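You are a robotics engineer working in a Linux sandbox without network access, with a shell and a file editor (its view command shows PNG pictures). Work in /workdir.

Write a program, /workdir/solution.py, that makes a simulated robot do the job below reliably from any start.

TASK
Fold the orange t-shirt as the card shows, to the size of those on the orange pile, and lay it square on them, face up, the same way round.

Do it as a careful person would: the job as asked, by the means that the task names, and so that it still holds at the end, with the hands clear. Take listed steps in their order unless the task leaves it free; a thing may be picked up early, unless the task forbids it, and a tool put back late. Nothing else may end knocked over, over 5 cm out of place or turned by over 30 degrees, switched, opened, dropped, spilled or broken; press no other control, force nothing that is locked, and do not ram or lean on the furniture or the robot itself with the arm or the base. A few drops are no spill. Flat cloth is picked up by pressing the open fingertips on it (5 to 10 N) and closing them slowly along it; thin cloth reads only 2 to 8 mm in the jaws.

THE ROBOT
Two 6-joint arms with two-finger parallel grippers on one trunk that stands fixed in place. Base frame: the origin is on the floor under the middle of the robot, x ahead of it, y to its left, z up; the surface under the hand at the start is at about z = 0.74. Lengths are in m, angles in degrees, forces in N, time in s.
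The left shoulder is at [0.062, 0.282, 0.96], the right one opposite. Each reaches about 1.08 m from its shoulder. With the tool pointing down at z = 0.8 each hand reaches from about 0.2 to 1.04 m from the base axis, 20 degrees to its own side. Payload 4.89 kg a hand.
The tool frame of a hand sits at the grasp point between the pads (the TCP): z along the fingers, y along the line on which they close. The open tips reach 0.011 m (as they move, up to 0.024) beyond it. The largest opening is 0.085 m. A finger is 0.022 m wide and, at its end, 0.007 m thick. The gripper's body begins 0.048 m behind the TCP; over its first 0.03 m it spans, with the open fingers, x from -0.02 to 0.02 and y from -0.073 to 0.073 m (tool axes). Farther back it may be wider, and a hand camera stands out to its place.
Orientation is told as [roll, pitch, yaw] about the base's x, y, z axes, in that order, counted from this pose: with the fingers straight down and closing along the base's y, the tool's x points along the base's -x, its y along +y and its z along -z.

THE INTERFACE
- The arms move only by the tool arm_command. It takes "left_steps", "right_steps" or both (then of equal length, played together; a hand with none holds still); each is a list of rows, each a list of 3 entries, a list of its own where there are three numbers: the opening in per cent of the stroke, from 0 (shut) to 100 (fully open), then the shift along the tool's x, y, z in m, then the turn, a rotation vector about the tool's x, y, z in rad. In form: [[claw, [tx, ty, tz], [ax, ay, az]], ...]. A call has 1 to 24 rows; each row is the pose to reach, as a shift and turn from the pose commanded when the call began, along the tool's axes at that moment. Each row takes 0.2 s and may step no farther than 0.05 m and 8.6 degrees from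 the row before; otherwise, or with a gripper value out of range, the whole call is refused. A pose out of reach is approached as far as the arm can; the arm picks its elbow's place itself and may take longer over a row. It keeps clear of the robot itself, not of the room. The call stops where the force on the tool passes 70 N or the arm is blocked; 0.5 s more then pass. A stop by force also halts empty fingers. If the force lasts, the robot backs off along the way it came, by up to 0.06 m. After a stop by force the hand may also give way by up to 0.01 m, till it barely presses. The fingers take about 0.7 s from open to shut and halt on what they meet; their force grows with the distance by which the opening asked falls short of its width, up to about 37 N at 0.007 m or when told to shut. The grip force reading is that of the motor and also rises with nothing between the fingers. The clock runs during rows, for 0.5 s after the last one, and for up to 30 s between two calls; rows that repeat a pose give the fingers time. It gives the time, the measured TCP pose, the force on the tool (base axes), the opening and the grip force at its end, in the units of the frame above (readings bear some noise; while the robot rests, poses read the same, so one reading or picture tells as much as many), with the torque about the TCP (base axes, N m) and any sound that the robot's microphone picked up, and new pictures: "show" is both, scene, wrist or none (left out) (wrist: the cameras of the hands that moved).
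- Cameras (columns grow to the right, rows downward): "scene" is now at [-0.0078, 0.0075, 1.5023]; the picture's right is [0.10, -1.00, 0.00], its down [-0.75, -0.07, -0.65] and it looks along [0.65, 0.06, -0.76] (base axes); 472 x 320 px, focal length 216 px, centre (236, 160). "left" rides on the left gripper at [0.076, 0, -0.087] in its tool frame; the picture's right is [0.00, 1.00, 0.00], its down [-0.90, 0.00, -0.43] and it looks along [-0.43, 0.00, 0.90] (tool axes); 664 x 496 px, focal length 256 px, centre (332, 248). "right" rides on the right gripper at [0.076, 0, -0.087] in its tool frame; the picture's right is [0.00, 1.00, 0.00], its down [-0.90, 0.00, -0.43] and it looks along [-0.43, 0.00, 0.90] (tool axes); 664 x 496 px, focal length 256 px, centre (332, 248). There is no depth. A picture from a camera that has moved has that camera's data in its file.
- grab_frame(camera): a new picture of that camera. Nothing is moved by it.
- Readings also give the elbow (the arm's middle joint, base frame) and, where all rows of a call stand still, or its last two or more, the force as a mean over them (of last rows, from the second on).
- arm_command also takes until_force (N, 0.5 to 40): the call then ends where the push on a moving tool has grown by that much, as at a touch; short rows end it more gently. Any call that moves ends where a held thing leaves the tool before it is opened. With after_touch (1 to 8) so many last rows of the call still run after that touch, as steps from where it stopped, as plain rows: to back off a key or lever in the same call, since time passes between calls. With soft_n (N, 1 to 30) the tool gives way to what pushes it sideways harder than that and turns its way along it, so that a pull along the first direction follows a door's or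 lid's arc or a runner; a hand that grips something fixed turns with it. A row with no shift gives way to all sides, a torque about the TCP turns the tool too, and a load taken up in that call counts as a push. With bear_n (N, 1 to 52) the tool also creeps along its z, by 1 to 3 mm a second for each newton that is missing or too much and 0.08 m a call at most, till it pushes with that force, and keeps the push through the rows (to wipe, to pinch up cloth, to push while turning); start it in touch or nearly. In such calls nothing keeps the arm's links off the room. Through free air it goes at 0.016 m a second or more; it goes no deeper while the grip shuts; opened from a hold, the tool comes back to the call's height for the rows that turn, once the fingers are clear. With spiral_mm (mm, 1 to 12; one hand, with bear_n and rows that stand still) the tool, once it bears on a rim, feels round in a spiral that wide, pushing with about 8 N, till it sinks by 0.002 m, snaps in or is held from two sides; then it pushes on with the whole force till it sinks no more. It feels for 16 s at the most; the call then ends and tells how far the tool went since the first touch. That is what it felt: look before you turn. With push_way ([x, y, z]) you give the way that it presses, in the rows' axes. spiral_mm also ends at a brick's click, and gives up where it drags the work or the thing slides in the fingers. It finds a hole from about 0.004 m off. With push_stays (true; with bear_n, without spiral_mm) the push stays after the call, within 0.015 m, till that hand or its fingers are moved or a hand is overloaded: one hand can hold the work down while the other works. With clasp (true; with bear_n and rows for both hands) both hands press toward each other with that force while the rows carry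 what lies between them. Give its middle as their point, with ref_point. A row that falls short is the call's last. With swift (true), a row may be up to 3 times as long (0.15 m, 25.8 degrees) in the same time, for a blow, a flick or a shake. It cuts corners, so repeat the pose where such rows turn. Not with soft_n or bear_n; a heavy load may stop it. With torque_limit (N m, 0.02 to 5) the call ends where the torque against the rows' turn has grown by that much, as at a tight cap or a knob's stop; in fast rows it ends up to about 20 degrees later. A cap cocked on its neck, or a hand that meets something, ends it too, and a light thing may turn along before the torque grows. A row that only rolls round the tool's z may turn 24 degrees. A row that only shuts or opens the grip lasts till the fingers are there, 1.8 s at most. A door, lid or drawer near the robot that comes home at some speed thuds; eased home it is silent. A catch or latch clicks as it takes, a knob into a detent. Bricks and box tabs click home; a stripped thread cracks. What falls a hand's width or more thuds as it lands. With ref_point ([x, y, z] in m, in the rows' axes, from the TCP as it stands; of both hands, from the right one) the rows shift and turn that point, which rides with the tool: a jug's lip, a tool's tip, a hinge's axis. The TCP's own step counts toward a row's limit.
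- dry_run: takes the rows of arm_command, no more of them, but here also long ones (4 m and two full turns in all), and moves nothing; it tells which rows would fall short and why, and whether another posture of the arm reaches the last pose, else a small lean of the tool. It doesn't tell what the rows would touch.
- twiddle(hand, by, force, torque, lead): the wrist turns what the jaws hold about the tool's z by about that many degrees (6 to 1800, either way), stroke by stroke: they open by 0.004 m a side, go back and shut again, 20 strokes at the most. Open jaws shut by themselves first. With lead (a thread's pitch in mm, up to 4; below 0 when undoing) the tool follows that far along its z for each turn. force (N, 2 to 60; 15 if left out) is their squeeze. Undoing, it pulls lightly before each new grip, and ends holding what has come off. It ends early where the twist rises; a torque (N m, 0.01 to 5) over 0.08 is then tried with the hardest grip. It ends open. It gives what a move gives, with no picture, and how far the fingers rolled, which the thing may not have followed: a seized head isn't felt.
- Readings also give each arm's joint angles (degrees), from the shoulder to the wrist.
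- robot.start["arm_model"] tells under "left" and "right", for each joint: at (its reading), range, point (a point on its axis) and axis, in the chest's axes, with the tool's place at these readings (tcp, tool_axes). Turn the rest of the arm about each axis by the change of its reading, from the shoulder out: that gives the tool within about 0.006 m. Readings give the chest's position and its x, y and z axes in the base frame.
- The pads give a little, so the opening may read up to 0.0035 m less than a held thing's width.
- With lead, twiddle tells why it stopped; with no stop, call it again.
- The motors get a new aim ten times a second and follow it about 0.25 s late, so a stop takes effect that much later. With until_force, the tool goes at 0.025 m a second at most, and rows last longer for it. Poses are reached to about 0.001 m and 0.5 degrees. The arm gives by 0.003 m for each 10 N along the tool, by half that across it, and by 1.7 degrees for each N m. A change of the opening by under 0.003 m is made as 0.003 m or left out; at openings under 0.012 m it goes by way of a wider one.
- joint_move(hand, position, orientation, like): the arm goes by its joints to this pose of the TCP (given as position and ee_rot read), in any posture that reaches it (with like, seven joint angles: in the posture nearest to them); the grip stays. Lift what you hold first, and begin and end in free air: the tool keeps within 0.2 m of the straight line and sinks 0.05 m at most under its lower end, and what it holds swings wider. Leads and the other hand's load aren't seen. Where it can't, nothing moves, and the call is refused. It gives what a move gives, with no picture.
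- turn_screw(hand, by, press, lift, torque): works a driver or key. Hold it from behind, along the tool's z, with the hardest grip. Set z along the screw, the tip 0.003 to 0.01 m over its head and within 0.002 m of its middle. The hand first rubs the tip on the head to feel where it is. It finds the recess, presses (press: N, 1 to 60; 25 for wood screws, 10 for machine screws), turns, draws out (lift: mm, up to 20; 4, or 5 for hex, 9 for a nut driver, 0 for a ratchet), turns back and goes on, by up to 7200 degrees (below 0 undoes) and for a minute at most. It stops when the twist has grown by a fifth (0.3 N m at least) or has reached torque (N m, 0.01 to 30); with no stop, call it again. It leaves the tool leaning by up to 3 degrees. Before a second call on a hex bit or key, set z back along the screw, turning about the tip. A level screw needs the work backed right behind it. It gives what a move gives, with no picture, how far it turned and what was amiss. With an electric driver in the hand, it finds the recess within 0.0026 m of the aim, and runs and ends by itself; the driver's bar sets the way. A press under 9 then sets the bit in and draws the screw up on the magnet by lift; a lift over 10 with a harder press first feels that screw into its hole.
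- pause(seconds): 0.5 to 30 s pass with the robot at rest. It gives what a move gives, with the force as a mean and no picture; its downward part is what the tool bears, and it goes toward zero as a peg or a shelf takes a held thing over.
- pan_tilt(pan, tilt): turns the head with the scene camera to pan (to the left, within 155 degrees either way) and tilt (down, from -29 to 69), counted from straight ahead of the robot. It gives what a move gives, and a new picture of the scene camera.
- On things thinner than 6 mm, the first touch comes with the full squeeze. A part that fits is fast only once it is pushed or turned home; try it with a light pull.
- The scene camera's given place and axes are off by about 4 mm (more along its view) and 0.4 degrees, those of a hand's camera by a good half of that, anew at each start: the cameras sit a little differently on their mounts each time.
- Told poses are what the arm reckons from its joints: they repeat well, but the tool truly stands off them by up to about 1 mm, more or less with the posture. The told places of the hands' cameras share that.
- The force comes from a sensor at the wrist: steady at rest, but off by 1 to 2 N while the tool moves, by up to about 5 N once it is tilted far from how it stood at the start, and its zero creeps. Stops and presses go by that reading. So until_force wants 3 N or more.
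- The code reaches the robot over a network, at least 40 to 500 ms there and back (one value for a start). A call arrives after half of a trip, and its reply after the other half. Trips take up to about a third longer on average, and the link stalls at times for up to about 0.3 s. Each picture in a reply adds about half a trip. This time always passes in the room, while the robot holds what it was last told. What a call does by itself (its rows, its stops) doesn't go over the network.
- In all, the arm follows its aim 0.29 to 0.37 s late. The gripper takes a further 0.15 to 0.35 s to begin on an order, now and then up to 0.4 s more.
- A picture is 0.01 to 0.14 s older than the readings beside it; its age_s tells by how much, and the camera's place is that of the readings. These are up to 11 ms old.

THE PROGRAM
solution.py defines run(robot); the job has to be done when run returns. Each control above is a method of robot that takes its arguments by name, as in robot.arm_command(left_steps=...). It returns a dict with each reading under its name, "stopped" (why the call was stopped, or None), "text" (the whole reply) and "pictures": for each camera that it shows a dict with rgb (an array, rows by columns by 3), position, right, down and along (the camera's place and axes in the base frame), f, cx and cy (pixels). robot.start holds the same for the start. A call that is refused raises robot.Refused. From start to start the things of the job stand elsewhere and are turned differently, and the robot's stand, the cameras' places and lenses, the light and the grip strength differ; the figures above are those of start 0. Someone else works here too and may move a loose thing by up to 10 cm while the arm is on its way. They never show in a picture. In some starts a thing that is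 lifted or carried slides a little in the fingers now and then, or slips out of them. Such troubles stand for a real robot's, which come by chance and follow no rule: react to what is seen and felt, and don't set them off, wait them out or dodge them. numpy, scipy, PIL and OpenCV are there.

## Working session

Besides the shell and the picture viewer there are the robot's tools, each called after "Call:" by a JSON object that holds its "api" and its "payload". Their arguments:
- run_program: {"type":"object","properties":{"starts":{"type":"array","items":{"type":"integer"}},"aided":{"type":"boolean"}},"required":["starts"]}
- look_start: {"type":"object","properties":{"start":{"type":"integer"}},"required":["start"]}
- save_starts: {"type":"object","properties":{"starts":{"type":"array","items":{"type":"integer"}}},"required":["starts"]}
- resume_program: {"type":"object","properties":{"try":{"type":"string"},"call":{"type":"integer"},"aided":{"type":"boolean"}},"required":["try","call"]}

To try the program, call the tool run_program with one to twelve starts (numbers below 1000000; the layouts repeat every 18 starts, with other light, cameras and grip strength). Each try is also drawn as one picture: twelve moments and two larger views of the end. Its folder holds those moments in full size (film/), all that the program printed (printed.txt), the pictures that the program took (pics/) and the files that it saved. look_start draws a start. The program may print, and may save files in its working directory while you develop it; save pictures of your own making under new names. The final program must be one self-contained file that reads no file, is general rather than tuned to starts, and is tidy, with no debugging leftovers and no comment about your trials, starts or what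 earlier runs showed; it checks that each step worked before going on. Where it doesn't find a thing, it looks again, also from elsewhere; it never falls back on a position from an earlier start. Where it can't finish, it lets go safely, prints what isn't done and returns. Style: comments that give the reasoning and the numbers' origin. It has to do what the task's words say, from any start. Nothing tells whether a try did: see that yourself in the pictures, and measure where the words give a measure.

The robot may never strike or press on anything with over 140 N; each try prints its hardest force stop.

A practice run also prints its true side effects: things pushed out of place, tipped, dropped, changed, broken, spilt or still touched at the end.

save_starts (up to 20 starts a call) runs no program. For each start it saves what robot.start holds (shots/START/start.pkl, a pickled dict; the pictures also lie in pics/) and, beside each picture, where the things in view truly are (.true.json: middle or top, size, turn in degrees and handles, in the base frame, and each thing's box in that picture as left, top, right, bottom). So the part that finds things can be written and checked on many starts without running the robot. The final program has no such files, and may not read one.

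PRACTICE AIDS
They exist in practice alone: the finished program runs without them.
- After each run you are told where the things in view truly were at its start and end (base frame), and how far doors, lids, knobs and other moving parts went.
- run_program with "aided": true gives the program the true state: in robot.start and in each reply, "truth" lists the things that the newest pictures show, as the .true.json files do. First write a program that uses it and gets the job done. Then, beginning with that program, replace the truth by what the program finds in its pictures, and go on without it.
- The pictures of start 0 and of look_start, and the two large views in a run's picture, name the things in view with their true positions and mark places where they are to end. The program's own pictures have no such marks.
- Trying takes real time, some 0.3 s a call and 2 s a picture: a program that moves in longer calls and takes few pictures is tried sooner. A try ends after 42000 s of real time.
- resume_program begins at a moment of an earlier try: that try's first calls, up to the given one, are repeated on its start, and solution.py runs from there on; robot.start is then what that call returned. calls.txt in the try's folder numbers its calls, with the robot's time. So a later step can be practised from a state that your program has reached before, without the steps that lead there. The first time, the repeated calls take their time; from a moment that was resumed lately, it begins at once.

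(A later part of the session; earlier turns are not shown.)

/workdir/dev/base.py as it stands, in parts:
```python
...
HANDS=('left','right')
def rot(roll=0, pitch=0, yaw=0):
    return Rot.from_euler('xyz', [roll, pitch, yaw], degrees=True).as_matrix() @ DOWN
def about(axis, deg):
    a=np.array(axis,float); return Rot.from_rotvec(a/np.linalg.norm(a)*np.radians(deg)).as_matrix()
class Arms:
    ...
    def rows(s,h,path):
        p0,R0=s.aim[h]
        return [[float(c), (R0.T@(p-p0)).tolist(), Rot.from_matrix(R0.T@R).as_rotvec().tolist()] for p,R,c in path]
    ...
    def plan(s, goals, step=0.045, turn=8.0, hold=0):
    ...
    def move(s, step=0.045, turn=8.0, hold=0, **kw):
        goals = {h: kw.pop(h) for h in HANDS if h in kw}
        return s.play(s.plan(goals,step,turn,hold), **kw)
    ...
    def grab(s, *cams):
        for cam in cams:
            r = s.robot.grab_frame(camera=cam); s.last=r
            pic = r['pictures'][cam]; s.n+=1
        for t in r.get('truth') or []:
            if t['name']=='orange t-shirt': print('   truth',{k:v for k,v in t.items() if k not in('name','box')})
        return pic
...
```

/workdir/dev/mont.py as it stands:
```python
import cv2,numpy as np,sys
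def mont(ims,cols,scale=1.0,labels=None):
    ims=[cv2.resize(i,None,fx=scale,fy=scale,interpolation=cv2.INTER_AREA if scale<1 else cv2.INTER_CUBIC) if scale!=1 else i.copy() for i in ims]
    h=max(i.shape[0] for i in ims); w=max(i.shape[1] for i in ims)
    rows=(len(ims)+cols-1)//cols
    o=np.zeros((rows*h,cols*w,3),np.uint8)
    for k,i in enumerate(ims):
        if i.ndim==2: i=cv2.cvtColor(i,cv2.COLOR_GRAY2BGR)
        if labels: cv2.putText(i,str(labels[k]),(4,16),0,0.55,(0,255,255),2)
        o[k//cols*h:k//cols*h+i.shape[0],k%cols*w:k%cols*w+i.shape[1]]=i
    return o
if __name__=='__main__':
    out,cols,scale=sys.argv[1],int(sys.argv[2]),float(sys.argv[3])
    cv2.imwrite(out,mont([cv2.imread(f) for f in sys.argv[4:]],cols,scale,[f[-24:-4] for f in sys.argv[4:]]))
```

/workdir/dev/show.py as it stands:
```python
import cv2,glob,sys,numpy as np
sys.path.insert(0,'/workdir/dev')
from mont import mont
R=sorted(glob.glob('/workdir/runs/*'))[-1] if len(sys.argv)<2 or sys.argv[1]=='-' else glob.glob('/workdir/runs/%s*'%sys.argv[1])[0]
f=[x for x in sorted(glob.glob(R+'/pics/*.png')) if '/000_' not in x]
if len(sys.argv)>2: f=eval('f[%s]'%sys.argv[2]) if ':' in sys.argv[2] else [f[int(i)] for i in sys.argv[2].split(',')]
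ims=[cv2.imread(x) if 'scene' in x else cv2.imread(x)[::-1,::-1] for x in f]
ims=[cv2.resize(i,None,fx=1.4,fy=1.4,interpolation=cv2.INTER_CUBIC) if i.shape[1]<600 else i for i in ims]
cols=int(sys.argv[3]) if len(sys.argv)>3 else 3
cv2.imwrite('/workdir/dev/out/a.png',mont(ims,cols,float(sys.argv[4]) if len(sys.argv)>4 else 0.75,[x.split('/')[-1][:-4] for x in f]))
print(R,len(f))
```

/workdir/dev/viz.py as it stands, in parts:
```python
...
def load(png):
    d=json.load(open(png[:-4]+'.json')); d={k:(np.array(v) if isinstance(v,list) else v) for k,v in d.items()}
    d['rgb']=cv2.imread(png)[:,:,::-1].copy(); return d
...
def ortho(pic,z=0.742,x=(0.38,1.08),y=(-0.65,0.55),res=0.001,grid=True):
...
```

Call:
{"api": "resume_program", "payload": {"try": "005_start0", "call": 22, "aided": true}}

```text
start 0: the program ran to its end; ended at 37 s after 15 calls; force stops 0; side effects: none; picture: runs/007_start0/film.png
truly, at the start (base frame, m): orange t-shirt middle [0.636, 0.08, 0.751], its own corners (two of the hem, then the upper outer ends) [[0.534, 0.212, 0.742], [0.478, -0.074, 0.742], [0.702, -0.138, 0.741], [0.622, 0.257, 0.741]], the middle of its top edge [0.808, 0.122, 0.742], 54% lying open; folded orange t-shirt middle [0.584, -0.321, 0.771], turned -86.0 degrees; folded orange t-shirt middle [0.597, -0.325, 0.75], turned -88.0 degrees; folding card middle [0.87, -0.339, 0.842], turned -100.0 degrees; lantern stem middle [0.53, 0.616, 0.808], turned -90.0 degrees; teal lantern rib middle [0.732, 0.598, 0.81], turned -180.0 degrees
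truly, at the end (base frame, m): orange t-shirt middle [0.67, 0.217, 0.745], its own corners (two of the hem, then the upper outer ends) [[0.929, 0.374, 0.742], [0.893, 0.024, 0.741], [0.591, 0.008, 0.744], [0.622, 0.413, 0.758]], the middle of its top edge [0.455, 0.237, 0.742], 90% lying open; folded orange t-shirt middle [0.584, -0.321, 0.771], turned -86.0 degrees; folded orange t-shirt middle [0.597, -0.325, 0.75], turned -88.0 degrees; folding card middle [0.87, -0.339, 0.842], turned -100.0 degrees
         t27.8 real 4 | l [0.6345, 0.2749, 0.7998] [0.3, -0.3, 70.1] F[-0.6, -0.1, 0.8] w0.0252 g0 | r [0.622, -0.0256, 0.7998] [-0.1, -0.3, -70.1] F[-0.3, 0.0, 1.0] w0.0244 g0
   truth {'centre': [0.707, 0.128, 0.745], 'corners': [[0.517, 0.269, 0.758], [0.542, -0.025, 0.766], [0.948, -0.051, 0.744], [0.956, 0.296, 0.742]], 'top_z': 0.777, 'own_corners': [[0.956, 0.296, 0.742], [0.939, -0.056, 0.741], [0.648, -0.049, 0.76], [0.665, 0.294, 0.764]], 'lies_open': 0.86, 'neck': [0.488, 0.143, 0.742]}
         t29.3 real 14 | l [0.6345, 0.2747, 0.7719] [0.2, -0.3, 70.1] F[-0.7, 0.1, 2.3] w0.0252 g0 | r [0.622, -0.0255, 0.7712] [0.0, -0.3, -70.1] F[0.1, -0.8, 1.2] w0.0244 g0
   truth {'centre': [0.707, 0.128, 0.745], 'corners': [[0.523, 0.263, 0.767], [0.539, -0.017, 0.755], [0.948, -0.051, 0.744], [0.956, 0.296, 0.742]], 'top_z': 0.776, 'own_corners': [[0.956, 0.296, 0.742], [0.939, -0.056, 0.741], [0.646, -0.048, 0.753], [0.661, 0.289, 0.758]], 'lies_open': 0.85, 'neck': [0.488, 0.143, 0.742]}
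         t31.2 real 35 | l [0.6147, 0.3343, 0.7705] [0.1, -0.2, 70.1] F[0.4, -1.4, 3.1] w0.0252 g0 | r [0.6016, -0.0856, 0.7697] [0.0, -0.3, -70.1] F[0.1, 0.0, 0.0] w0.0244 g0
   truth {'centre': [0.692, 0.158, 0.745], 'corners': [[0.516, 0.321, 0.755], [0.52, 0.0, 0.753], [0.928, -0.026, 0.743], [0.95, 0.317, 0.742]], 'top_z': 0.772, 'own_corners': [[0.95, 0.317, 0.742], [0.919, -0.032, 0.741], [0.616, -0.052, 0.744], [0.641, 0.349, 0.757]], 'lies_open': 0.9, 'neck': [0.478, 0.175, 0.742]}
         t33.1 real 56 | l [0.5938, 0.3942, 0.7699] [0.1, -0.2, 70.1] F[0.9, -1.0, 3.8] w0.0252 g0 | r [0.5821, -0.1453, 0.7682] [0.0, -0.3, -70.1] F[0.2, -0.1, 0.2] w0.0244 g0
   truth {'centre': [0.67, 0.218, 0.745], 'corners': [[0.496, 0.382, 0.756], [0.496, 0.062, 0.753], [0.902, 0.03, 0.743], [0.929, 0.374, 0.742]], 'top_z': 0.771, 'own_corners': [[0.929, 0.374, 0.742], [0.893, 0.024, 0.741], [0.591, 0.008, 0.744], [0.62, 0.409, 0.756]], 'lies_open': 0.9, 'neck': [0.456, 0.237, 0.742]}
         t36.6 real 71 | l [0.7817, 0.1507, 1.0969] [0.7, 13.6, 6.2] F[-0.1, 0.2, -0.9] w0.0853 g0 | r [0.5504, -0.2492, 1.0008] [-0.1, 0.2, 0.0] F[-0.2, 0.0, -0.5] w0.0853 g0
   truth {'centre': [0.67, 0.217, 0.745], 'corners': [[0.495, 0.383, 0.753], [0.496, 0.062, 0.753], [0.902, 0.03, 0.743], [0.929, 0.374, 0.742]], 'top_z': 0.768, 'own_corners': [[0.929, 0.374, 0.742], [0.893, 0.024, 0.741], [0.591, 0.008, 0.744], [0.622, 0.413, 0.758]], 'lies_open': 0.9, 'neck': [0.455, 0.237, 0.742]}
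```

```bash
cd /workdir; python3 dev/show.py - 1: 3 0.9
```

```text
/workdir/runs/007_start0 9
```

View /workdir/dev/out/a.png

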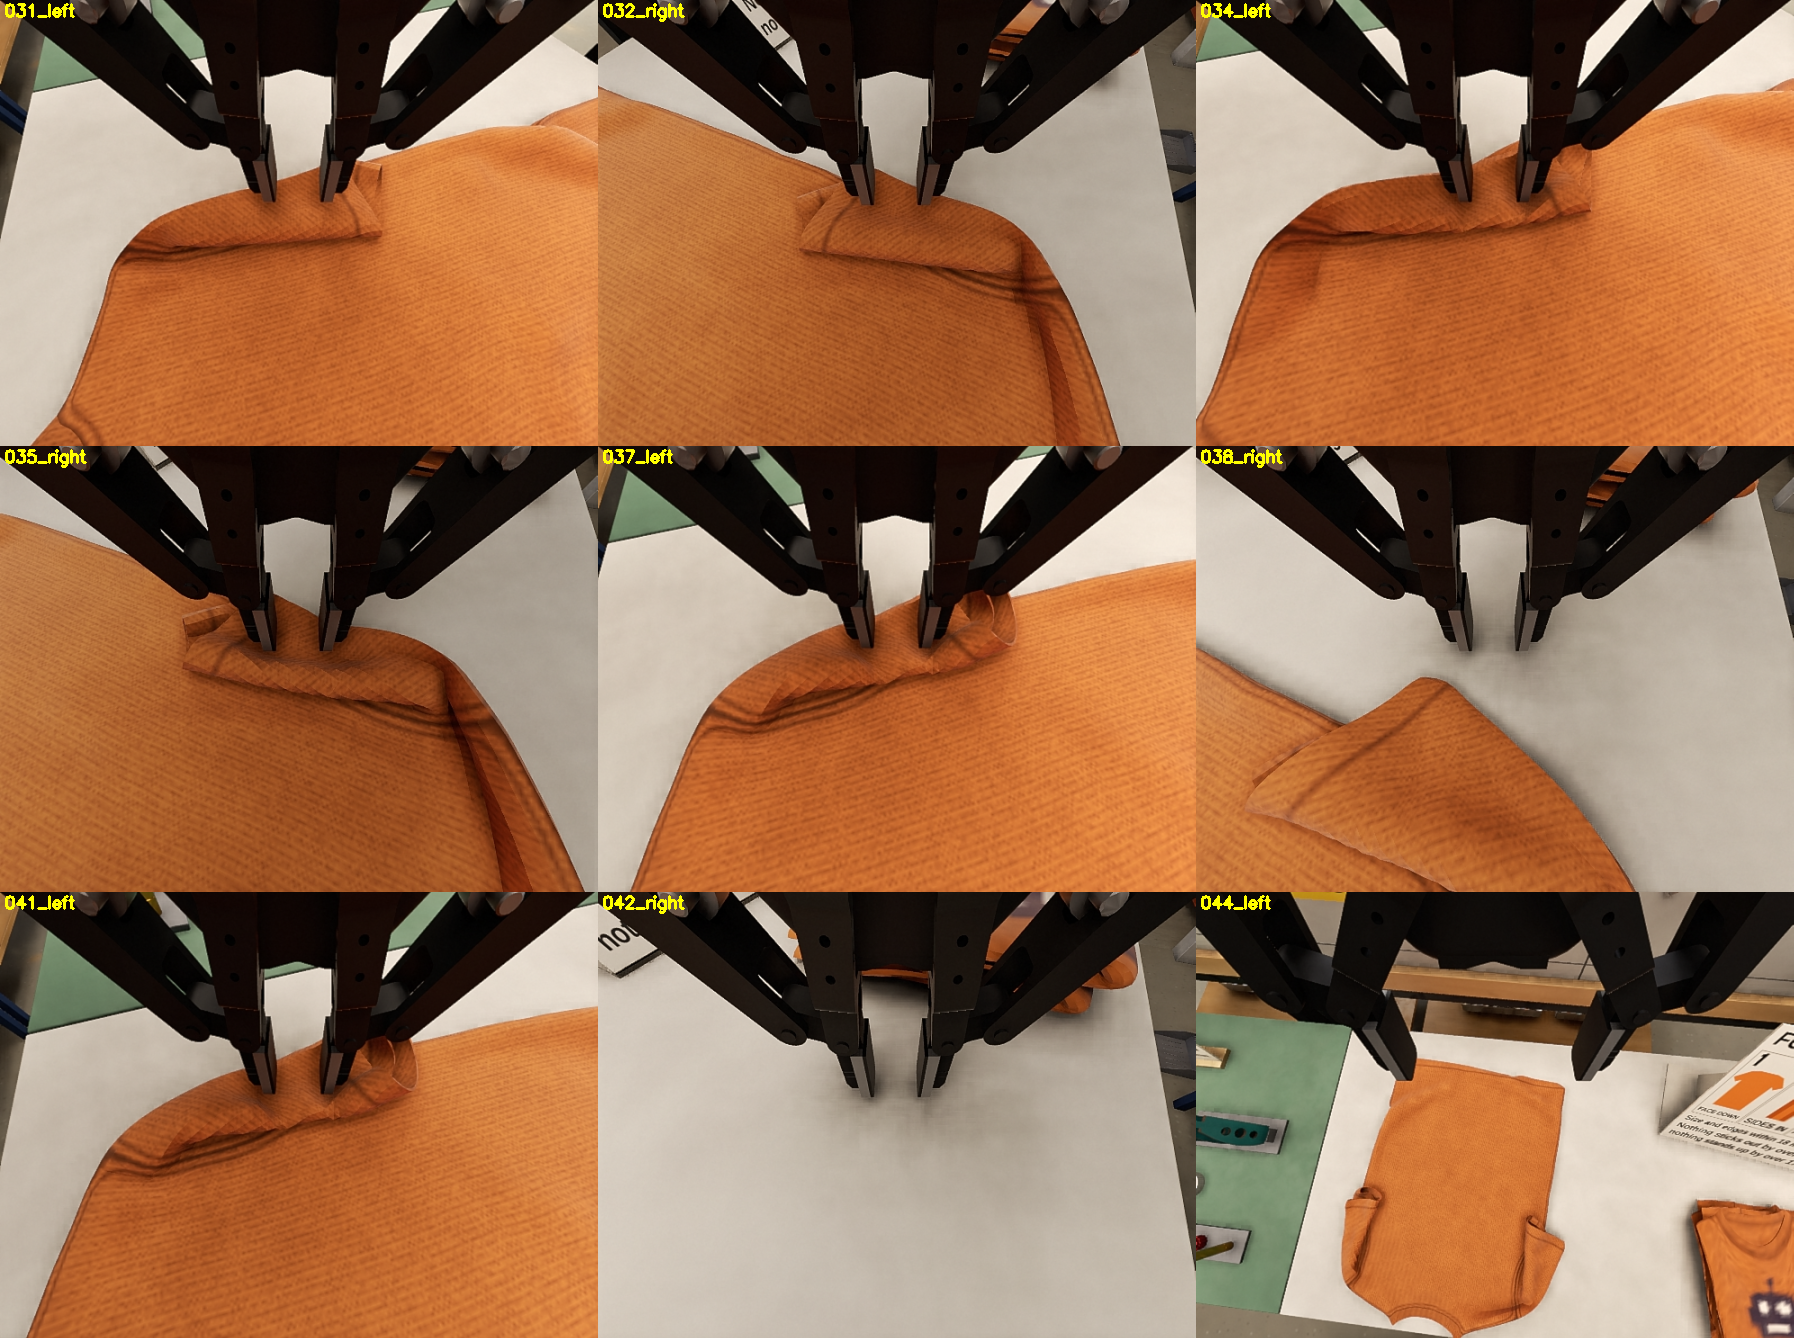

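```bash
cd /workdir; cat > dev/p4.py <<'E'
def top(A):
    A.move(left=[(A.aim['left'][0]+(0,0,0.08),),((0.76,0.13,1.12),rot(0,15,0),100)],right=[(A.aim['right'][0]+(0,0,0.08),),((0.55,-0.3,1.0),rot(0,0,0),100)],hold=1)
    A.grab('left')
def run(robot):
    A = Arms(robot)
    RL=rot(0,0,70);RR=rot(0,0,-70)
    L=np.array([0.640,0.275]); Rr=np.array([0.625,-0.025])
    A.move(left=[((0.54,0.27,0.87),),((*L,0.85),RL,25),((*L,0.773),)],right=[((0.52,-0.02,0.87),),((*Rr,0.85),RR,25),((*Rr,0.773),)])
    for k in (0.5,1):
        z={h:A.aim[h][0][2] for h in HANDS}
        A.move(left=[(None,),((*(L+k*np.array([-0.04,0.10])),z['left']),)],right=[(None,),((*(Rr+k*np.array([-0.04,-0.10])),z['right']),)],step=0.006,bear_n=4)
        A.grab('left','right')
    top(A)
E
cat dev/base.py dev/p4.py > solution.py
```

```text
(no output)
```

Call:
{"api": "resume_program", "payload": {"try": "005_start0", "call": 22, "aided": true}}

```text
start 0: the program ran to its end; ended at 38 s after 10 calls; force stops 0; side effects: none; picture: runs/008_start0/film.png
truly, at the start (base frame, m): orange t-shirt middle [0.636, 0.08, 0.751], its own corners (two of the hem, then the upper outer ends) [[0.534, 0.212, 0.742], [0.478, -0.074, 0.742], [0.702, -0.138, 0.741], [0.622, 0.257, 0.741]], the middle of its top edge [0.808, 0.122, 0.742], 54% lying open; folded orange t-shirt middle [0.584, -0.321, 0.771], turned -86.0 degrees; folded orange t-shirt middle [0.597, -0.325, 0.75], turned -88.0 degrees; folding card middle [0.87, -0.339, 0.842], turned -100.0 degrees; lantern stem middle [0.53, 0.616, 0.808], turned -90.0 degrees; teal lantern rib middle [0.732, 0.598, 0.81], turned -180.0 degrees
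truly, at the end (base frame, m): orange t-shirt middle [0.696, 0.145, 0.744], its own corners (two of the hem, then the upper outer ends) [[0.93, 0.339, 0.742], [0.936, -0.013, 0.741], [0.59, -0.133, 0.743], [0.605, 0.387, 0.75]], the middle of its top edge [0.494, 0.135, 0.743], 92% lying open; folded orange t-shirt middle [0.584, -0.321, 0.771], turned -86.0 degrees; folded orange t-shirt middle [0.597, -0.325, 0.75], turned -88.0 degrees; folding card middle [0.87, -0.339, 0.842], turned -100.0 degrees
         t28.4 real 28 | l [0.6396, 0.2747, 0.7734] [0.1, -0.1, 70.1] F[-0.5, -0.4, 1.3] w0.0183 g0 | r [0.625, -0.025, 0.7729] [0.0, -0.1, -70.0] F[0.4, -0.1, 1.3] w0.0211 g0
         t31.1 real 73 | l [0.6193, 0.3247, 0.7705] [-0.1, 0.0, 70.1] F[0.2, -1.7, 2.6] w0.0183 g0 | r [0.6051, -0.0757, 0.7668] [0.0, -0.1, -70.0] F[0.1, 0.0, 1.4] w0.0216 g0
   truth {'centre': [0.698, 0.146, 0.744], 'corners': [[0.519, 0.305, 0.752], [0.576, -0.069, 0.745], [0.935, -0.031, 0.743], [0.949, 0.314, 0.742]], 'top_z': 0.773, 'own_corners': [[0.949, 0.314, 0.742], [0.926, -0.038, 0.741], [0.618, -0.096, 0.741], [0.641, 0.338, 0.752]], 'lies_open': 0.91, 'neck': [0.486, 0.155, 0.745]}
         t34.0 real 125 | l [0.5998, 0.3754, 0.7686] [0.0, -0.1, 70.1] F[-0.2, -0.6, 0.0] w0.0183 g0 | r [0.5858, -0.1243, 0.7663] [0.3, 0.0, -69.9] F[0.8, 2.1, 4.7] w0.0216 g0
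   truth {'centre': [0.696, 0.147, 0.744], 'corners': [[0.931, 0.339, 0.742], [0.58, 0.381, 0.741], [0.594, -0.138, 0.741], [0.935, -0.014, 0.753]], 'top_z': 0.769, 'own_corners': [[0.931, 0.339, 0.742], [0.935, -0.013, 0.741], [0.594, -0.138, 0.741], [0.614, 0.392, 0.749]], 'lies_open': 0.92, 'neck': [0.499, 0.139, 0.748]}
         t37.4 real 144 | l [0.7577, 0.1322, 1.1152] [0.1, 14.7, 1.0] F[0.9, 0.3, -0.4] w0.0853 g0 | r [0.5498, -0.2989, 1.0012] [-0.3, 0.5, -0.1] F[0.1, 0.0, -0.3] w0.0848 g0
   truth {'centre': [0.696, 0.145, 0.744], 'corners': [[0.93, 0.339, 0.742], [0.573, 0.373, 0.741], [0.59, -0.133, 0.743], [0.936, -0.015, 0.753]], 'top_z': 0.769, 'own_corners': [[0.93, 0.339, 0.742], [0.936, -0.013, 0.741], [0.59, -0.133, 0.743], [0.605, 0.387, 0.75]], 'lies_open': 0.92, 'neck': [0.494, 0.135, 0.743]}
```

```bash
cd /workdir; python3 dev/show.py - 1: 3 0.9
```

```text
/workdir/runs/008_start0 5
```

View /workdir/dev/out/a.png

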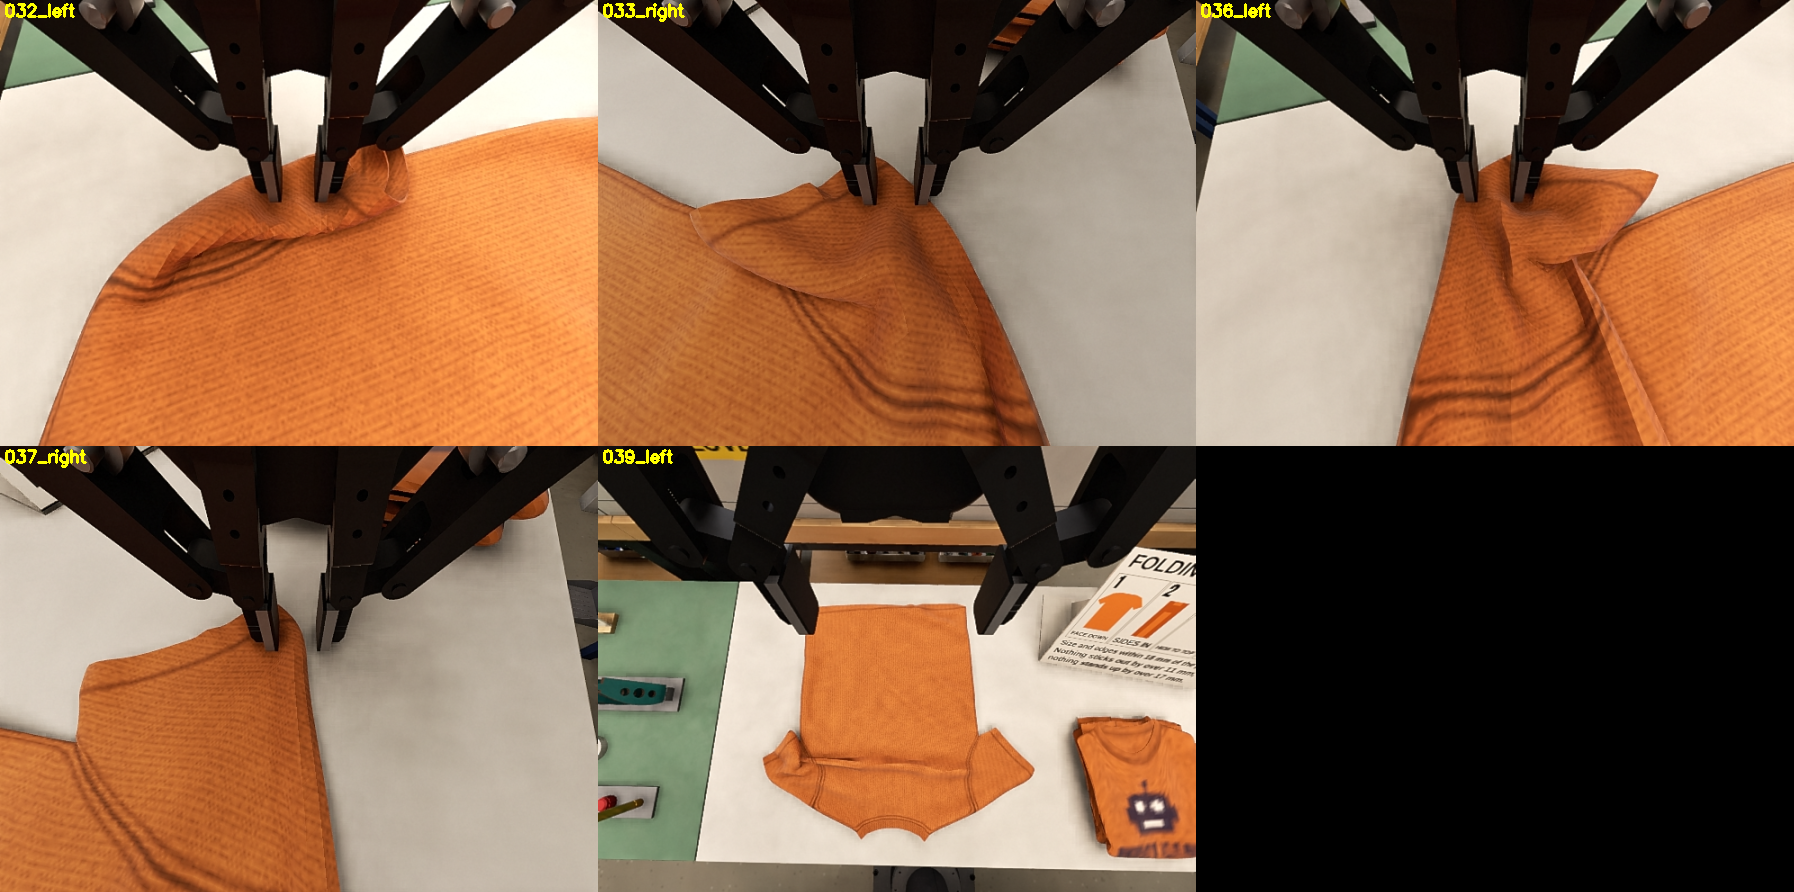

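```bash
cd /workdir; python3 - <<'E'
import sys; sys.path.insert(0,'dev')
from viz import *
p=load('runs/008_start0/pics/039_left.png')
cv2.imwrite('dev/out/a.png',ortho(p,0.742,(0.40,1.02),(-0.25,0.52),0.0005))
E
```

```text
(no output)
```

View /workdir/dev/out/a.png

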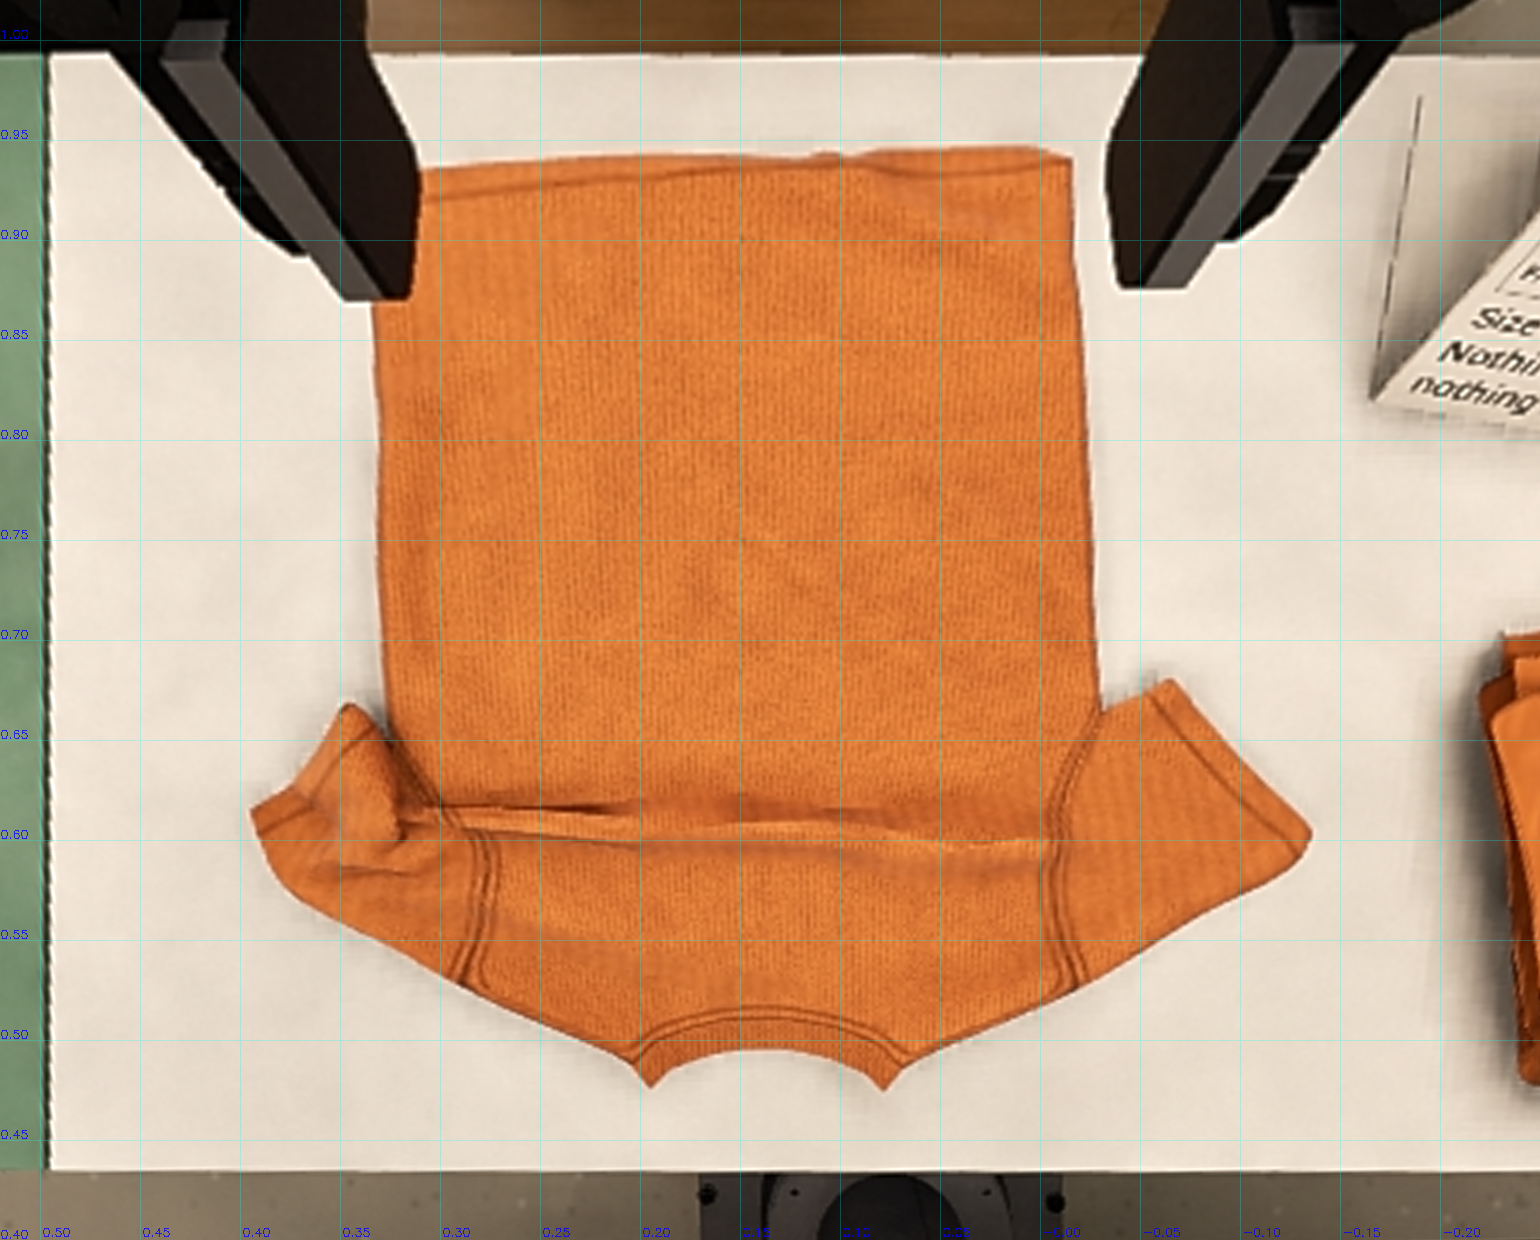

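```bash
cd /workdir; cat > dev/p5.py <<'E'
def run(robot):
    A = Arms(robot)
    first=True
    for c in (0.14,0.02):
      for s,near,far in ((-1,'right','left'),(1,'left','right'),(-1,'left','right'),(1,'right','left')):
        for pn,pf,roll in ((0,-30,0),(-30,-35,0),(-30,-35,35),(0,-35,40),(-30,-45,50)):
            P={near:[],far:[]}
            for h,x,y0,y1,p in ((near,0.615,0.255,-0.05,pn),(far,0.91,0.165,0.04,pf)):
                P[h].append(((x,c+s*y0,0.90),rot(0,p,0)))
                for t in np.linspace(0,1,7):
                    y=(y0+y1)/2+(y0-y1)/2*np.cos(np.pi*t); z=0.768+(y0-y1)/2*0.8*np.sin(np.pi*t)
                    P[h].append(((x,c+s*y,z),about((1,0,0),s*roll*t)@rot(0,p,0)))
            paths=A.plan(P,10,1000)
            r=robot.dry_run(**{h+'_steps':A.rows(h,p) for h,p in paths.items()})
            if first: print(r); first=False
            print(c,s,near,pn,pf,roll,r['text'][:260])
E
cat dev/base.py dev/p5.py > solution.py
```

```text
(no output)
```

Call:
{"api": "run_program", "payload": {"starts": [0], "aided": true}}

```text
start 0: the program ran to its end; ended at 2 s after 40 calls; force stops 0; side effects: none; picture: runs/009_start0/film.png
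truly, at the start (base frame, m): orange t-shirt middle [0.636, 0.08, 0.751], its own corners (two of the hem, then the upper outer ends) [[0.534, 0.212, 0.742], [0.478, -0.074, 0.742], [0.702, -0.138, 0.741], [0.622, 0.257, 0.741]], the middle of its top edge [0.808, 0.122, 0.742], 54% lying open; folded orange t-shirt middle [0.584, -0.321, 0.771], turned -86.0 degrees; folded orange t-shirt middle [0.597, -0.325, 0.75], turned -88.0 degrees; folding card middle [0.87, -0.339, 0.842], turned -100.0 degrees; lantern stem middle [0.53, 0.616, 0.808], turned -90.0 degrees; teal lantern rib middle [0.732, 0.598, 0.81], turned -180.0 degrees
truly, at the end (base frame, m): orange t-shirt middle [0.636, 0.08, 0.751], its own corners (two of the hem, then the upper outer ends) [[0.534, 0.212, 0.742], [0.478, -0.074, 0.742], [0.702, -0.138, 0.741], [0.622, 0.257, 0.741]], the middle of its top edge [0.808, 0.122, 0.742], 54% lying open; folded orange t-shirt middle [0.584, -0.321, 0.771], turned -86.0 degrees; folded orange t-shirt middle [0.597, -0.325, 0.75], turned -88.0 degrees; folding card middle [0.87, -0.339, 0.842], turned -100.0 degrees; lantern stem middle [0.53, 0.616, 0.808], turned -90.0 degrees; teal lantern rib middle [0.732, 0.598, 0.81], turned -180.0 degrees
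posture of the arm reaches the last pose)
right hand would fall short: row 1, 2, 7 (row 1: joint 3 at its end (1 is at the shoulder); short
0.02 -1 left 0 -30 0 left hand would fall short: row 1, 2, 3 (row 1: the arm would meet the other arm; short by 0.147 m and 0.0 degrees; another posture of the arm reaches the last pose)
right hand would fall short: row 3 (row 3: the arm would meet the other arm; short by 0.02 m a
0.02 -1 left -30 -35 0 left hand would fall short: row 1 (row 1: the arm would meet the other arm; short by 0.122 m and 7.0 degrees; another posture of the arm reaches the last pose)
right hand would fall short: row 1 (row 1: the arm would meet the other arm; short by 0.07 m and 6.0
0.02 -1 left -30 -35 35 left hand would fall short: row 1 (row 1: the arm would meet the other arm; short by 0.122 m and 7.0 degrees; another posture of the arm reaches the last pose)
right hand would fall short: row 1 (row 1: the arm would meet the other arm; short by 0.07 m and 6.0
0.02 -1 left 0 -35 40 left hand would fall short: row 1 (row 1: the arm would meet the other arm; short by 0.148 m and 0.0 degrees; another posture of the arm reaches the last pose)
right hand would fall short: row 1 (row 1: the arm would meet the other arm; short by 0.079 m and 7.
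0.02 -1 left -30 -45 50 left hand would fall short: row 1, 4, 5, 6, 7, 8 (row 1: the arm would meet the other arm; short by 0.158 m and 8.0 degrees; another posture of the arm reaches the last pose)
right hand would fall short: row 1, 5, 6 (row 1: the arm would meet the other arm; sh
0.02 1 right 0 -30 0 left hand would fall short: row 1 (row 1: the arm would meet the other arm; short by 0.099 m and 8.0 degrees; another posture of the arm reaches the last pose)
right hand would fall short: row 1 (row 1: the arm would meet the other arm; short by 0.118 m and 0.
0.02 1 right -30 -35 0 every row is in reach
0.02 1 right -30 -35 35 every row is in reach
0.02 1 right 0 -35 40 left hand would fall short: row 1 (row 1: the arm would meet the other arm; short by 0.116 m and 10.0 degrees; another posture of the arm reaches the last pose)
right hand would fall short: row 1 (row 1: the arm would meet the other arm; short by 0.128 m and 0
0.02 1 right -30 -45 50 left hand would fall short: row 1, 4, 5, 8 (row 1: the arm would meet the other arm; short by 0.095 m and 11.0 degrees; another posture of the arm reaches the last pose)
right hand would fall short: row 1, 4, 5, 7, 8 (row 1: the arm would meet the other arm; s
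```

```bash
cd /workdir; R=$(ls -d runs/* | tail -1); cat $R/printed.txt | cut -c1-300; tail -2 $R/calls.txt
```

```text
{'stopped': None, 'text': 'right hand would fall short: row 5, 6, 7, 8 (row 5: the arm would meet the other arm; short by 0.032 m and 0.0 degrees; another posture of the arm reaches the last pose)', 'right hand would fall short': 'row 5, 6, 7, 8 (row 5: the arm would meet the other arm; short by 0.0
0.14 -1 right 0 -30 0 right hand would fall short: row 5, 6, 7, 8 (row 5: the arm would meet the other arm; short by 0.032 m and 0.0 degrees; another posture of the arm reaches the last pose)
0.14 -1 right -30 -35 0 every row is in reach
0.14 -1 right -30 -35 35 every row is in reach
0.14 -1 right 0 -35 40 right hand would fall short: row 6, 7, 8 (row 6: the arm would meet the other arm; short by 0.039 m and 3.0 degrees; no clear posture reaches the last pose from here; it does with the tool turned by [21.0, -16.0, 14.0] degrees about the base axes)
0.14 -1 right -30 -45 50 right hand would fall short: row 6 (row 6: the arm would meet the other arm; short by 0.05 m and 5.0 degrees; another posture of the arm reaches the last pose)
0.14 1 left 0 -30 0 left hand would fall short: row 6, 7, 8 (row 6: the arm would meet the other arm; short by 0.052 m and 0.0 degrees; another posture of the arm reaches the last pose)
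right hand would fall short: row 1, 2, 3, 4, 5, 6, 7, 8 (row 1: joint 3 at its end (1 is at th
0.14 1 left -30 -35 0 left hand would fall short: row 6 (row 6: the arm would meet the other arm; short by 0.011 m and 0.0 degrees; another posture of the arm reaches the last pose)
right hand would fall short: row 1, 2, 3, 4, 5, 6, 7, 8 (row 1: joint 3 at its end (1 is at the shou
0.14 1 left -30 -35 35 right hand would fall short: row 1, 2, 3, 4, 5, 6 (row 1: joint 3 at its end (1 is at the shoulder); short by 0.128 m and 7.0 degrees; another posture of the arm reaches the last pose)
0.14 1 left 0 -35 40 left hand would fall short: row 5, 6, 7, 8 (row 5: the arm would meet the other arm; short by 0.027 m and 2.0 degrees; another posture of the arm reaches the last pose)
right hand would fall short: row 1, 2, 3, 4, 5, 6 (row 1: joint 3 at its end (1 is at the s
0.14 1 left -30 -45 50 right hand would fall short: row 1, 2, 3, 4, 5 (row 1: joint 3 at its end (1 is at the shoulder); short by 0.105 m and 8.0 degrees; another posture of the arm reaches the last pose)
0.14 -1 left 0 -30 0 left hand would fall short: row 1, 3, 4, 5, 6, 7, 8 (row 1: the arm would meet the other arm; short by 0.106 m and 0.0 degrees; another posture of the arm reaches the last pose)
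right hand would fall short: row 1 (row 1: the arm would meet the other arm; short
0.14 -1 left -30 -35 0 left hand would fall short: row 1 (row 1: the arm would meet the other arm; short by 0.075 m and 5.0 degrees; another posture of the arm reaches the last pose)
right hand would fall short: row 1 (row 1: the arm would meet the other arm; short by 0.071 m and 6.
0.14 -1 left -30 -35 35 left hand would fall short: row 1 (row 1: the arm would meet the other arm; short by 0.075 m and 5.0 degrees; another posture of the arm reaches the last pose)
right hand would fall short: row 1, 7, 8 (row 1: the arm would meet the other arm; short by 0.071 m 
0.14 -1 left 0 -35 40 left hand would fall short: row 1 (row 1: the arm would meet the other arm; short by 0.109 m and 0.0 degrees; another posture of the arm reaches the last pose)
right hand would fall short: row 1, 7, 8 (row 1: the arm would meet the other arm; short by 0.083 m 
0.14 -1 left -30 -45 50 left hand would fall short: row 1, 4, 5, 6, 7, 8 (row 1: the arm would meet the other arm; short by 0.108 m and 8.0 degrees; another posture of the arm reaches the last pose)
right hand would fall short: row 1, 6, 7, 8 (row 1: the arm would meet the other arm;
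0.14 1 right 0 -30 0 left hand would fall short: row 2, 3 (row 2: the arm would meet the other arm; short by 0.132 m and 0.0 degrees; another posture of the arm reaches the last pose)
right hand would fall short: row 1, 2, 3, 4 (row 1: the arm would meet the other arm; short by 0.
0.14 1 right -30 -35 0 left hand would fall short: row 1, 2, 4 (row 1: the arm would meet the other arm; short by 0.019 m and 2.0 degrees; another posture of the arm reaches the last pose)
right hand would fall short: row 1, 2, 3, 4 (row 1: the arm would meet the other arm; short by
0.14 1 right -30 -35 35 left hand would fall short: row 1, 2, 3 (row 1: the arm would meet the other arm; short by 0.019 m and 2.0 degrees; another posture of the arm reaches the last pose)
right hand would fall short: row 1, 2 (row 1: the arm would meet the other arm; short by 0.134
0.14 1 right 0 -35 40 left hand would fall short: row 3, 4 (row 3: the arm would meet the other arm; short by 0.02 m and 5.0 degrees; another posture of the arm reaches the last pose)
right hand would fall short: row 1, 2, 3 (row 1: the arm would meet the other arm; short by 0.178 
0.14 1 right -30 -45 50 left hand would fall short: row 2 (row 2: the arm would meet the other arm; short by 0.067 m and 0.0 degrees; another posture of the arm reaches the last pose)
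right hand would fall short: row 1, 2 (row 1: the arm would meet the other arm; short by 0.169 m and
0.02 -1 right 0 -30 0 left hand would fall short: row 1, 2, 3 (row 1: joint 3 at its end (1 is at the shoulder); short by 0.016 m and 1.0 degrees; another posture of the arm reaches the last pose)
right hand would fall short: row 6, 7, 8 (row 6: the arm would meet the other arm; sh
0.02 -1 right -30 -35 0 every row is in reach
0.02 -1 right -30 -35 35 every row is in reach
0.02 -1 right 0 -35 40 right hand would fall short: row 6, 7, 8 (row 6: the arm would meet the other arm; short by 0.004 m and 0.0 degrees; another posture of the arm reaches the last pose)
0.02 -1 right -30 -45 50 left hand would fall short: row 7 (row 7: the arm would meet the other arm; short by 0.023 m and 6.0 degrees; another posture of the arm reaches the last pose)
right hand would fall short: row 7 (row 7: the arm would meet the other arm; short by 0.062 m and 7.
0.02 1 left 0 -30 0 left hand would fall short: row 6, 7, 8 (row 6: the arm would meet the other arm; short by 0.074 m and 0.0 degrees; another posture of the arm reaches the last pose)
right hand would fall short: row 1, 2, 3, 4 (row 1: joint 3 at its end (1 is at the shoulder);
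0.02 1 left -30 -35 0 right hand would fall short: row 1, 2, 3, 4 (row 1: joint 3 at its end (1 is at the shoulder); short by 0.031 m and 2.0 degrees; another posture of the arm reaches the last pose)
0.02 1 left -30 -35 35 right hand would fall short: row 1, 2, 3 (row 1: joint 3 at its end (1 is at the shoulder); short by 0.031 m and 2.0 degrees; another posture of the arm reaches the last pose)
0.02 1 left 0 -35 40 left hand would fall short: row 7, 8 (row 7: the arm would meet the other arm; short by 0.06 m and 5.0 degrees; no clear posture reaches the last pose from here; it does with the tool turned by [-30.0, 0.0, 0.0] degrees about the base axes)
right hand would fa
0.02 1 left -30 -45 50 left hand would fall short: row 7, 8 (row 7: the arm would meet the other arm; short by 0.026 m and 3.0 degrees; another posture of the arm reaches the last pose)
right hand would fall short: row 1, 2, 7 (row 1: joint 3 at its end (1 is at the shoulder); short
0.02 -1 left 0 -30 0 left hand would fall short: row 1, 2, 3 (row 1: the arm would meet the other arm; short by 0.147 m and 0.0 degrees; another posture of the arm reaches the last pose)
right hand would fall short: row 3 (row 3: the arm would meet the other arm; short by 0.02 m a
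0.02 -1 left -30 -35 0 left hand would fall short: row 1 (row 1: the arm would meet the other arm; short by 0.122 m and 7.0 degrees; another posture of the arm reaches the last pose)
right hand would fall short: row 1 (row 1: the arm would meet the other arm; short by 0.07 m and 6.0
0.02 -1 left -30 -35 35 left hand would fall short: row 1 (row 1: the arm would meet the other arm; short by 0.122 m and 7.0 degrees; another posture of the arm reaches the last pose)
right hand would fall short: row 1 (row 1: the arm would meet the other arm; short by 0.07 m and 6.0
0.02 -1 left 0 -35 40 left hand would fall short: row 1 (row 1: the arm would meet the other arm; short by 0.148 m and 0.0 degrees; another posture of the arm reaches the last pose)
right hand would fall short: row 1 (row 1: the arm would meet the other arm; short by 0.079 m and 7.
0.02 -1 left -30 -45 50 left hand would fall short: row 1, 4, 5, 6, 7, 8 (row 1: the arm would meet the other arm; short by 0.158 m and 8.0 degrees; another posture of the arm reaches the last pose)
right hand would fall short: row 1, 5, 6 (row 1: the arm would meet the other arm; sh
0.02 1 right 0 -30 0 left hand would fall short: row 1 (row 1: the arm would meet the other arm; short by 0.099 m and 8.0 degrees; another posture of the arm reaches the last pose)
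right hand would fall short: row 1 (row 1: the arm would meet the other arm; short by 0.118 m and 0.
0.02 1 right -30 -35 0 every row is in reach
0.02 1 right -30 -35 35 every row is in reach
0.02 1 right 0 -35 40 left hand would fall short: row 1 (row 1: the arm would meet the other arm; short by 0.116 m and 10.0 degrees; another posture of the arm reaches the last pose)
right hand would fall short: row 1 (row 1: the arm would meet the other arm; short by 0.128 m and 0
0.02 1 right -30 -45 50 left hand would fall short: row 1, 4, 5, 8 (row 1: the arm would meet the other arm; short by 0.095 m and 11.0 degrees; another posture of the arm reaches the last pose)
right hand would fall short: row 1, 4, 5, 7, 8 (row 1: the arm would meet the other arm; s
39 2.0 s dry_run
40 2.1 s dry_run
```

```bash
cd /workdir; python3 - <<'E'
import sys; sys.path.insert(0,'dev')
from viz import *
from mont import mont
ims=[]
for s in range(18):
    T={}
    for c in ['scene','left','right']:
        for t in json.load(open(f'shots/{s}/pics/000_{c}.true.json'))['things']:
            T[t['name']]=t
    print(s,[(k,v['centre'][:2],v.get('yaw')) for k,v in T.items() if 'stem' in k or 'card' in k or 'folded' in k])
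    ims.append(ortho(load(f'shots/{s}/pics/000_scene.png'),0.74,(0.35,1.1),(-0.8,0.65),0.0025,False))
cv2.imwrite('dev/out/a.png',mont(ims,3,1,list(range(18))))
E
```

```text
0 [('folded orange t-shirt', [0.597, -0.325], -88.0), ('folding card', [0.87, -0.339], -100.0), ('lantern stem', [0.53, 0.616], -90.0)]
1 [('folded orange t-shirt', [0.632, -0.51], -99.0), ('folding card', [0.879, -0.483], -89.0), ('lantern stem', [0.53, 0.466], -90.0)]
2 [('folded orange t-shirt', [0.61, -0.495], -91.0), ('folding card', [0.851, -0.498], -87.0), ('lantern stem', [0.53, 0.466], -90.0), ('stem holder', [0.53, 0.524], -90.0)]
3 [('folded orange t-shirt', [0.593, -0.393], -94.0), ('lantern stem', [0.53, 0.516], -90.0), ('folding card', [0.852, -0.467], -88.0), ('stem holder', [0.53, 0.574], -90.0)]
4 [('folded orange t-shirt', [0.637, -0.458], -81.0), ('folding card', [0.895, -0.405], -91.0), ('lantern stem', [0.53, 0.516], -90.0), ('stem holder', [0.53, 0.574], -90.0)]
5 [('folded orange t-shirt', [0.598, -0.381], -94.0), ('lantern stem', [0.53, 0.516], -90.0), ('stem holder', [0.53, 0.574], -90.0), ('folding card', [0.856, -0.459], -86.0)]
6 [('folded orange t-shirt', [0.596, -0.462], -96.0), ('lantern stem', [0.53, 0.516], -90.0), ('folding card', [0.848, -0.395], -89.0), ('stem holder', [0.53, 0.574], -90.0)]
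7 [('folded orange t-shirt', [0.637, -0.558], -93.0), ('lantern stem', [0.53, 0.416], -90.0)]
8 [('folded orange t-shirt', [0.598, -0.389], -94.0), ('folding card', [0.847, -0.446], -90.0), ('lantern stem', [0.53, 0.516], -90.0)]
9 [('folded orange t-shirt', [0.605, -0.318], -94.0), ('lantern stem', [0.53, 0.616], -90.0), ('folding card', [0.863, -0.253], -86.0), ('stem holder', [0.53, 0.674], -90.0)]
10 [('folded orange t-shirt', [0.589, -0.473], -93.0), ('lantern stem', [0.53, 0.466], -90.0), ('folding card', [0.875, -0.462], -89.0)]
11 [('folded orange t-shirt', [0.639, -0.377], -89.0), ('folding card', [0.887, -0.436], -89.0), ('lantern stem', [0.53, 0.516], -90.0)]
12 [('folded orange t-shirt', [0.597, -0.399], -93.0), ('lantern stem', [0.53, 0.566], -90.0), ('folding card', [0.856, -0.401], -90.0)]
13 [('folded orange t-shirt', [0.615, -0.445], -98.0), ('lantern stem', [0.53, 0.516], -90.0)]
14 [('folded orange t-shirt', [0.601, -0.463], -97.0), ('folding card', [0.857, -0.464], -88.0), ('lantern stem', [0.53, 0.466], -90.0)]
15 [('folded orange t-shirt', [0.609, -0.392], -99.0), ('folding card', [0.859, -0.42], -90.0), ('lantern stem', [0.53, 0.516], -90.0), ('stem holder', [0.53, 0.574], -90.0)]
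16 [('folded orange t-shirt', [0.607, -0.418], -92.0), ('folding card', [0.883, -0.403], -87.0), ('lantern stem', [0.53, 0.516], -90.0)]
17 [('folded orange t-shirt', [0.613, -0.323], -85.0), ('lantern stem', [0.53, 0.616], -90.0), ('stem holder', [0.53, 0.674], -90.0), ('folding card', [0.868, -0.286], -87.0)]
```

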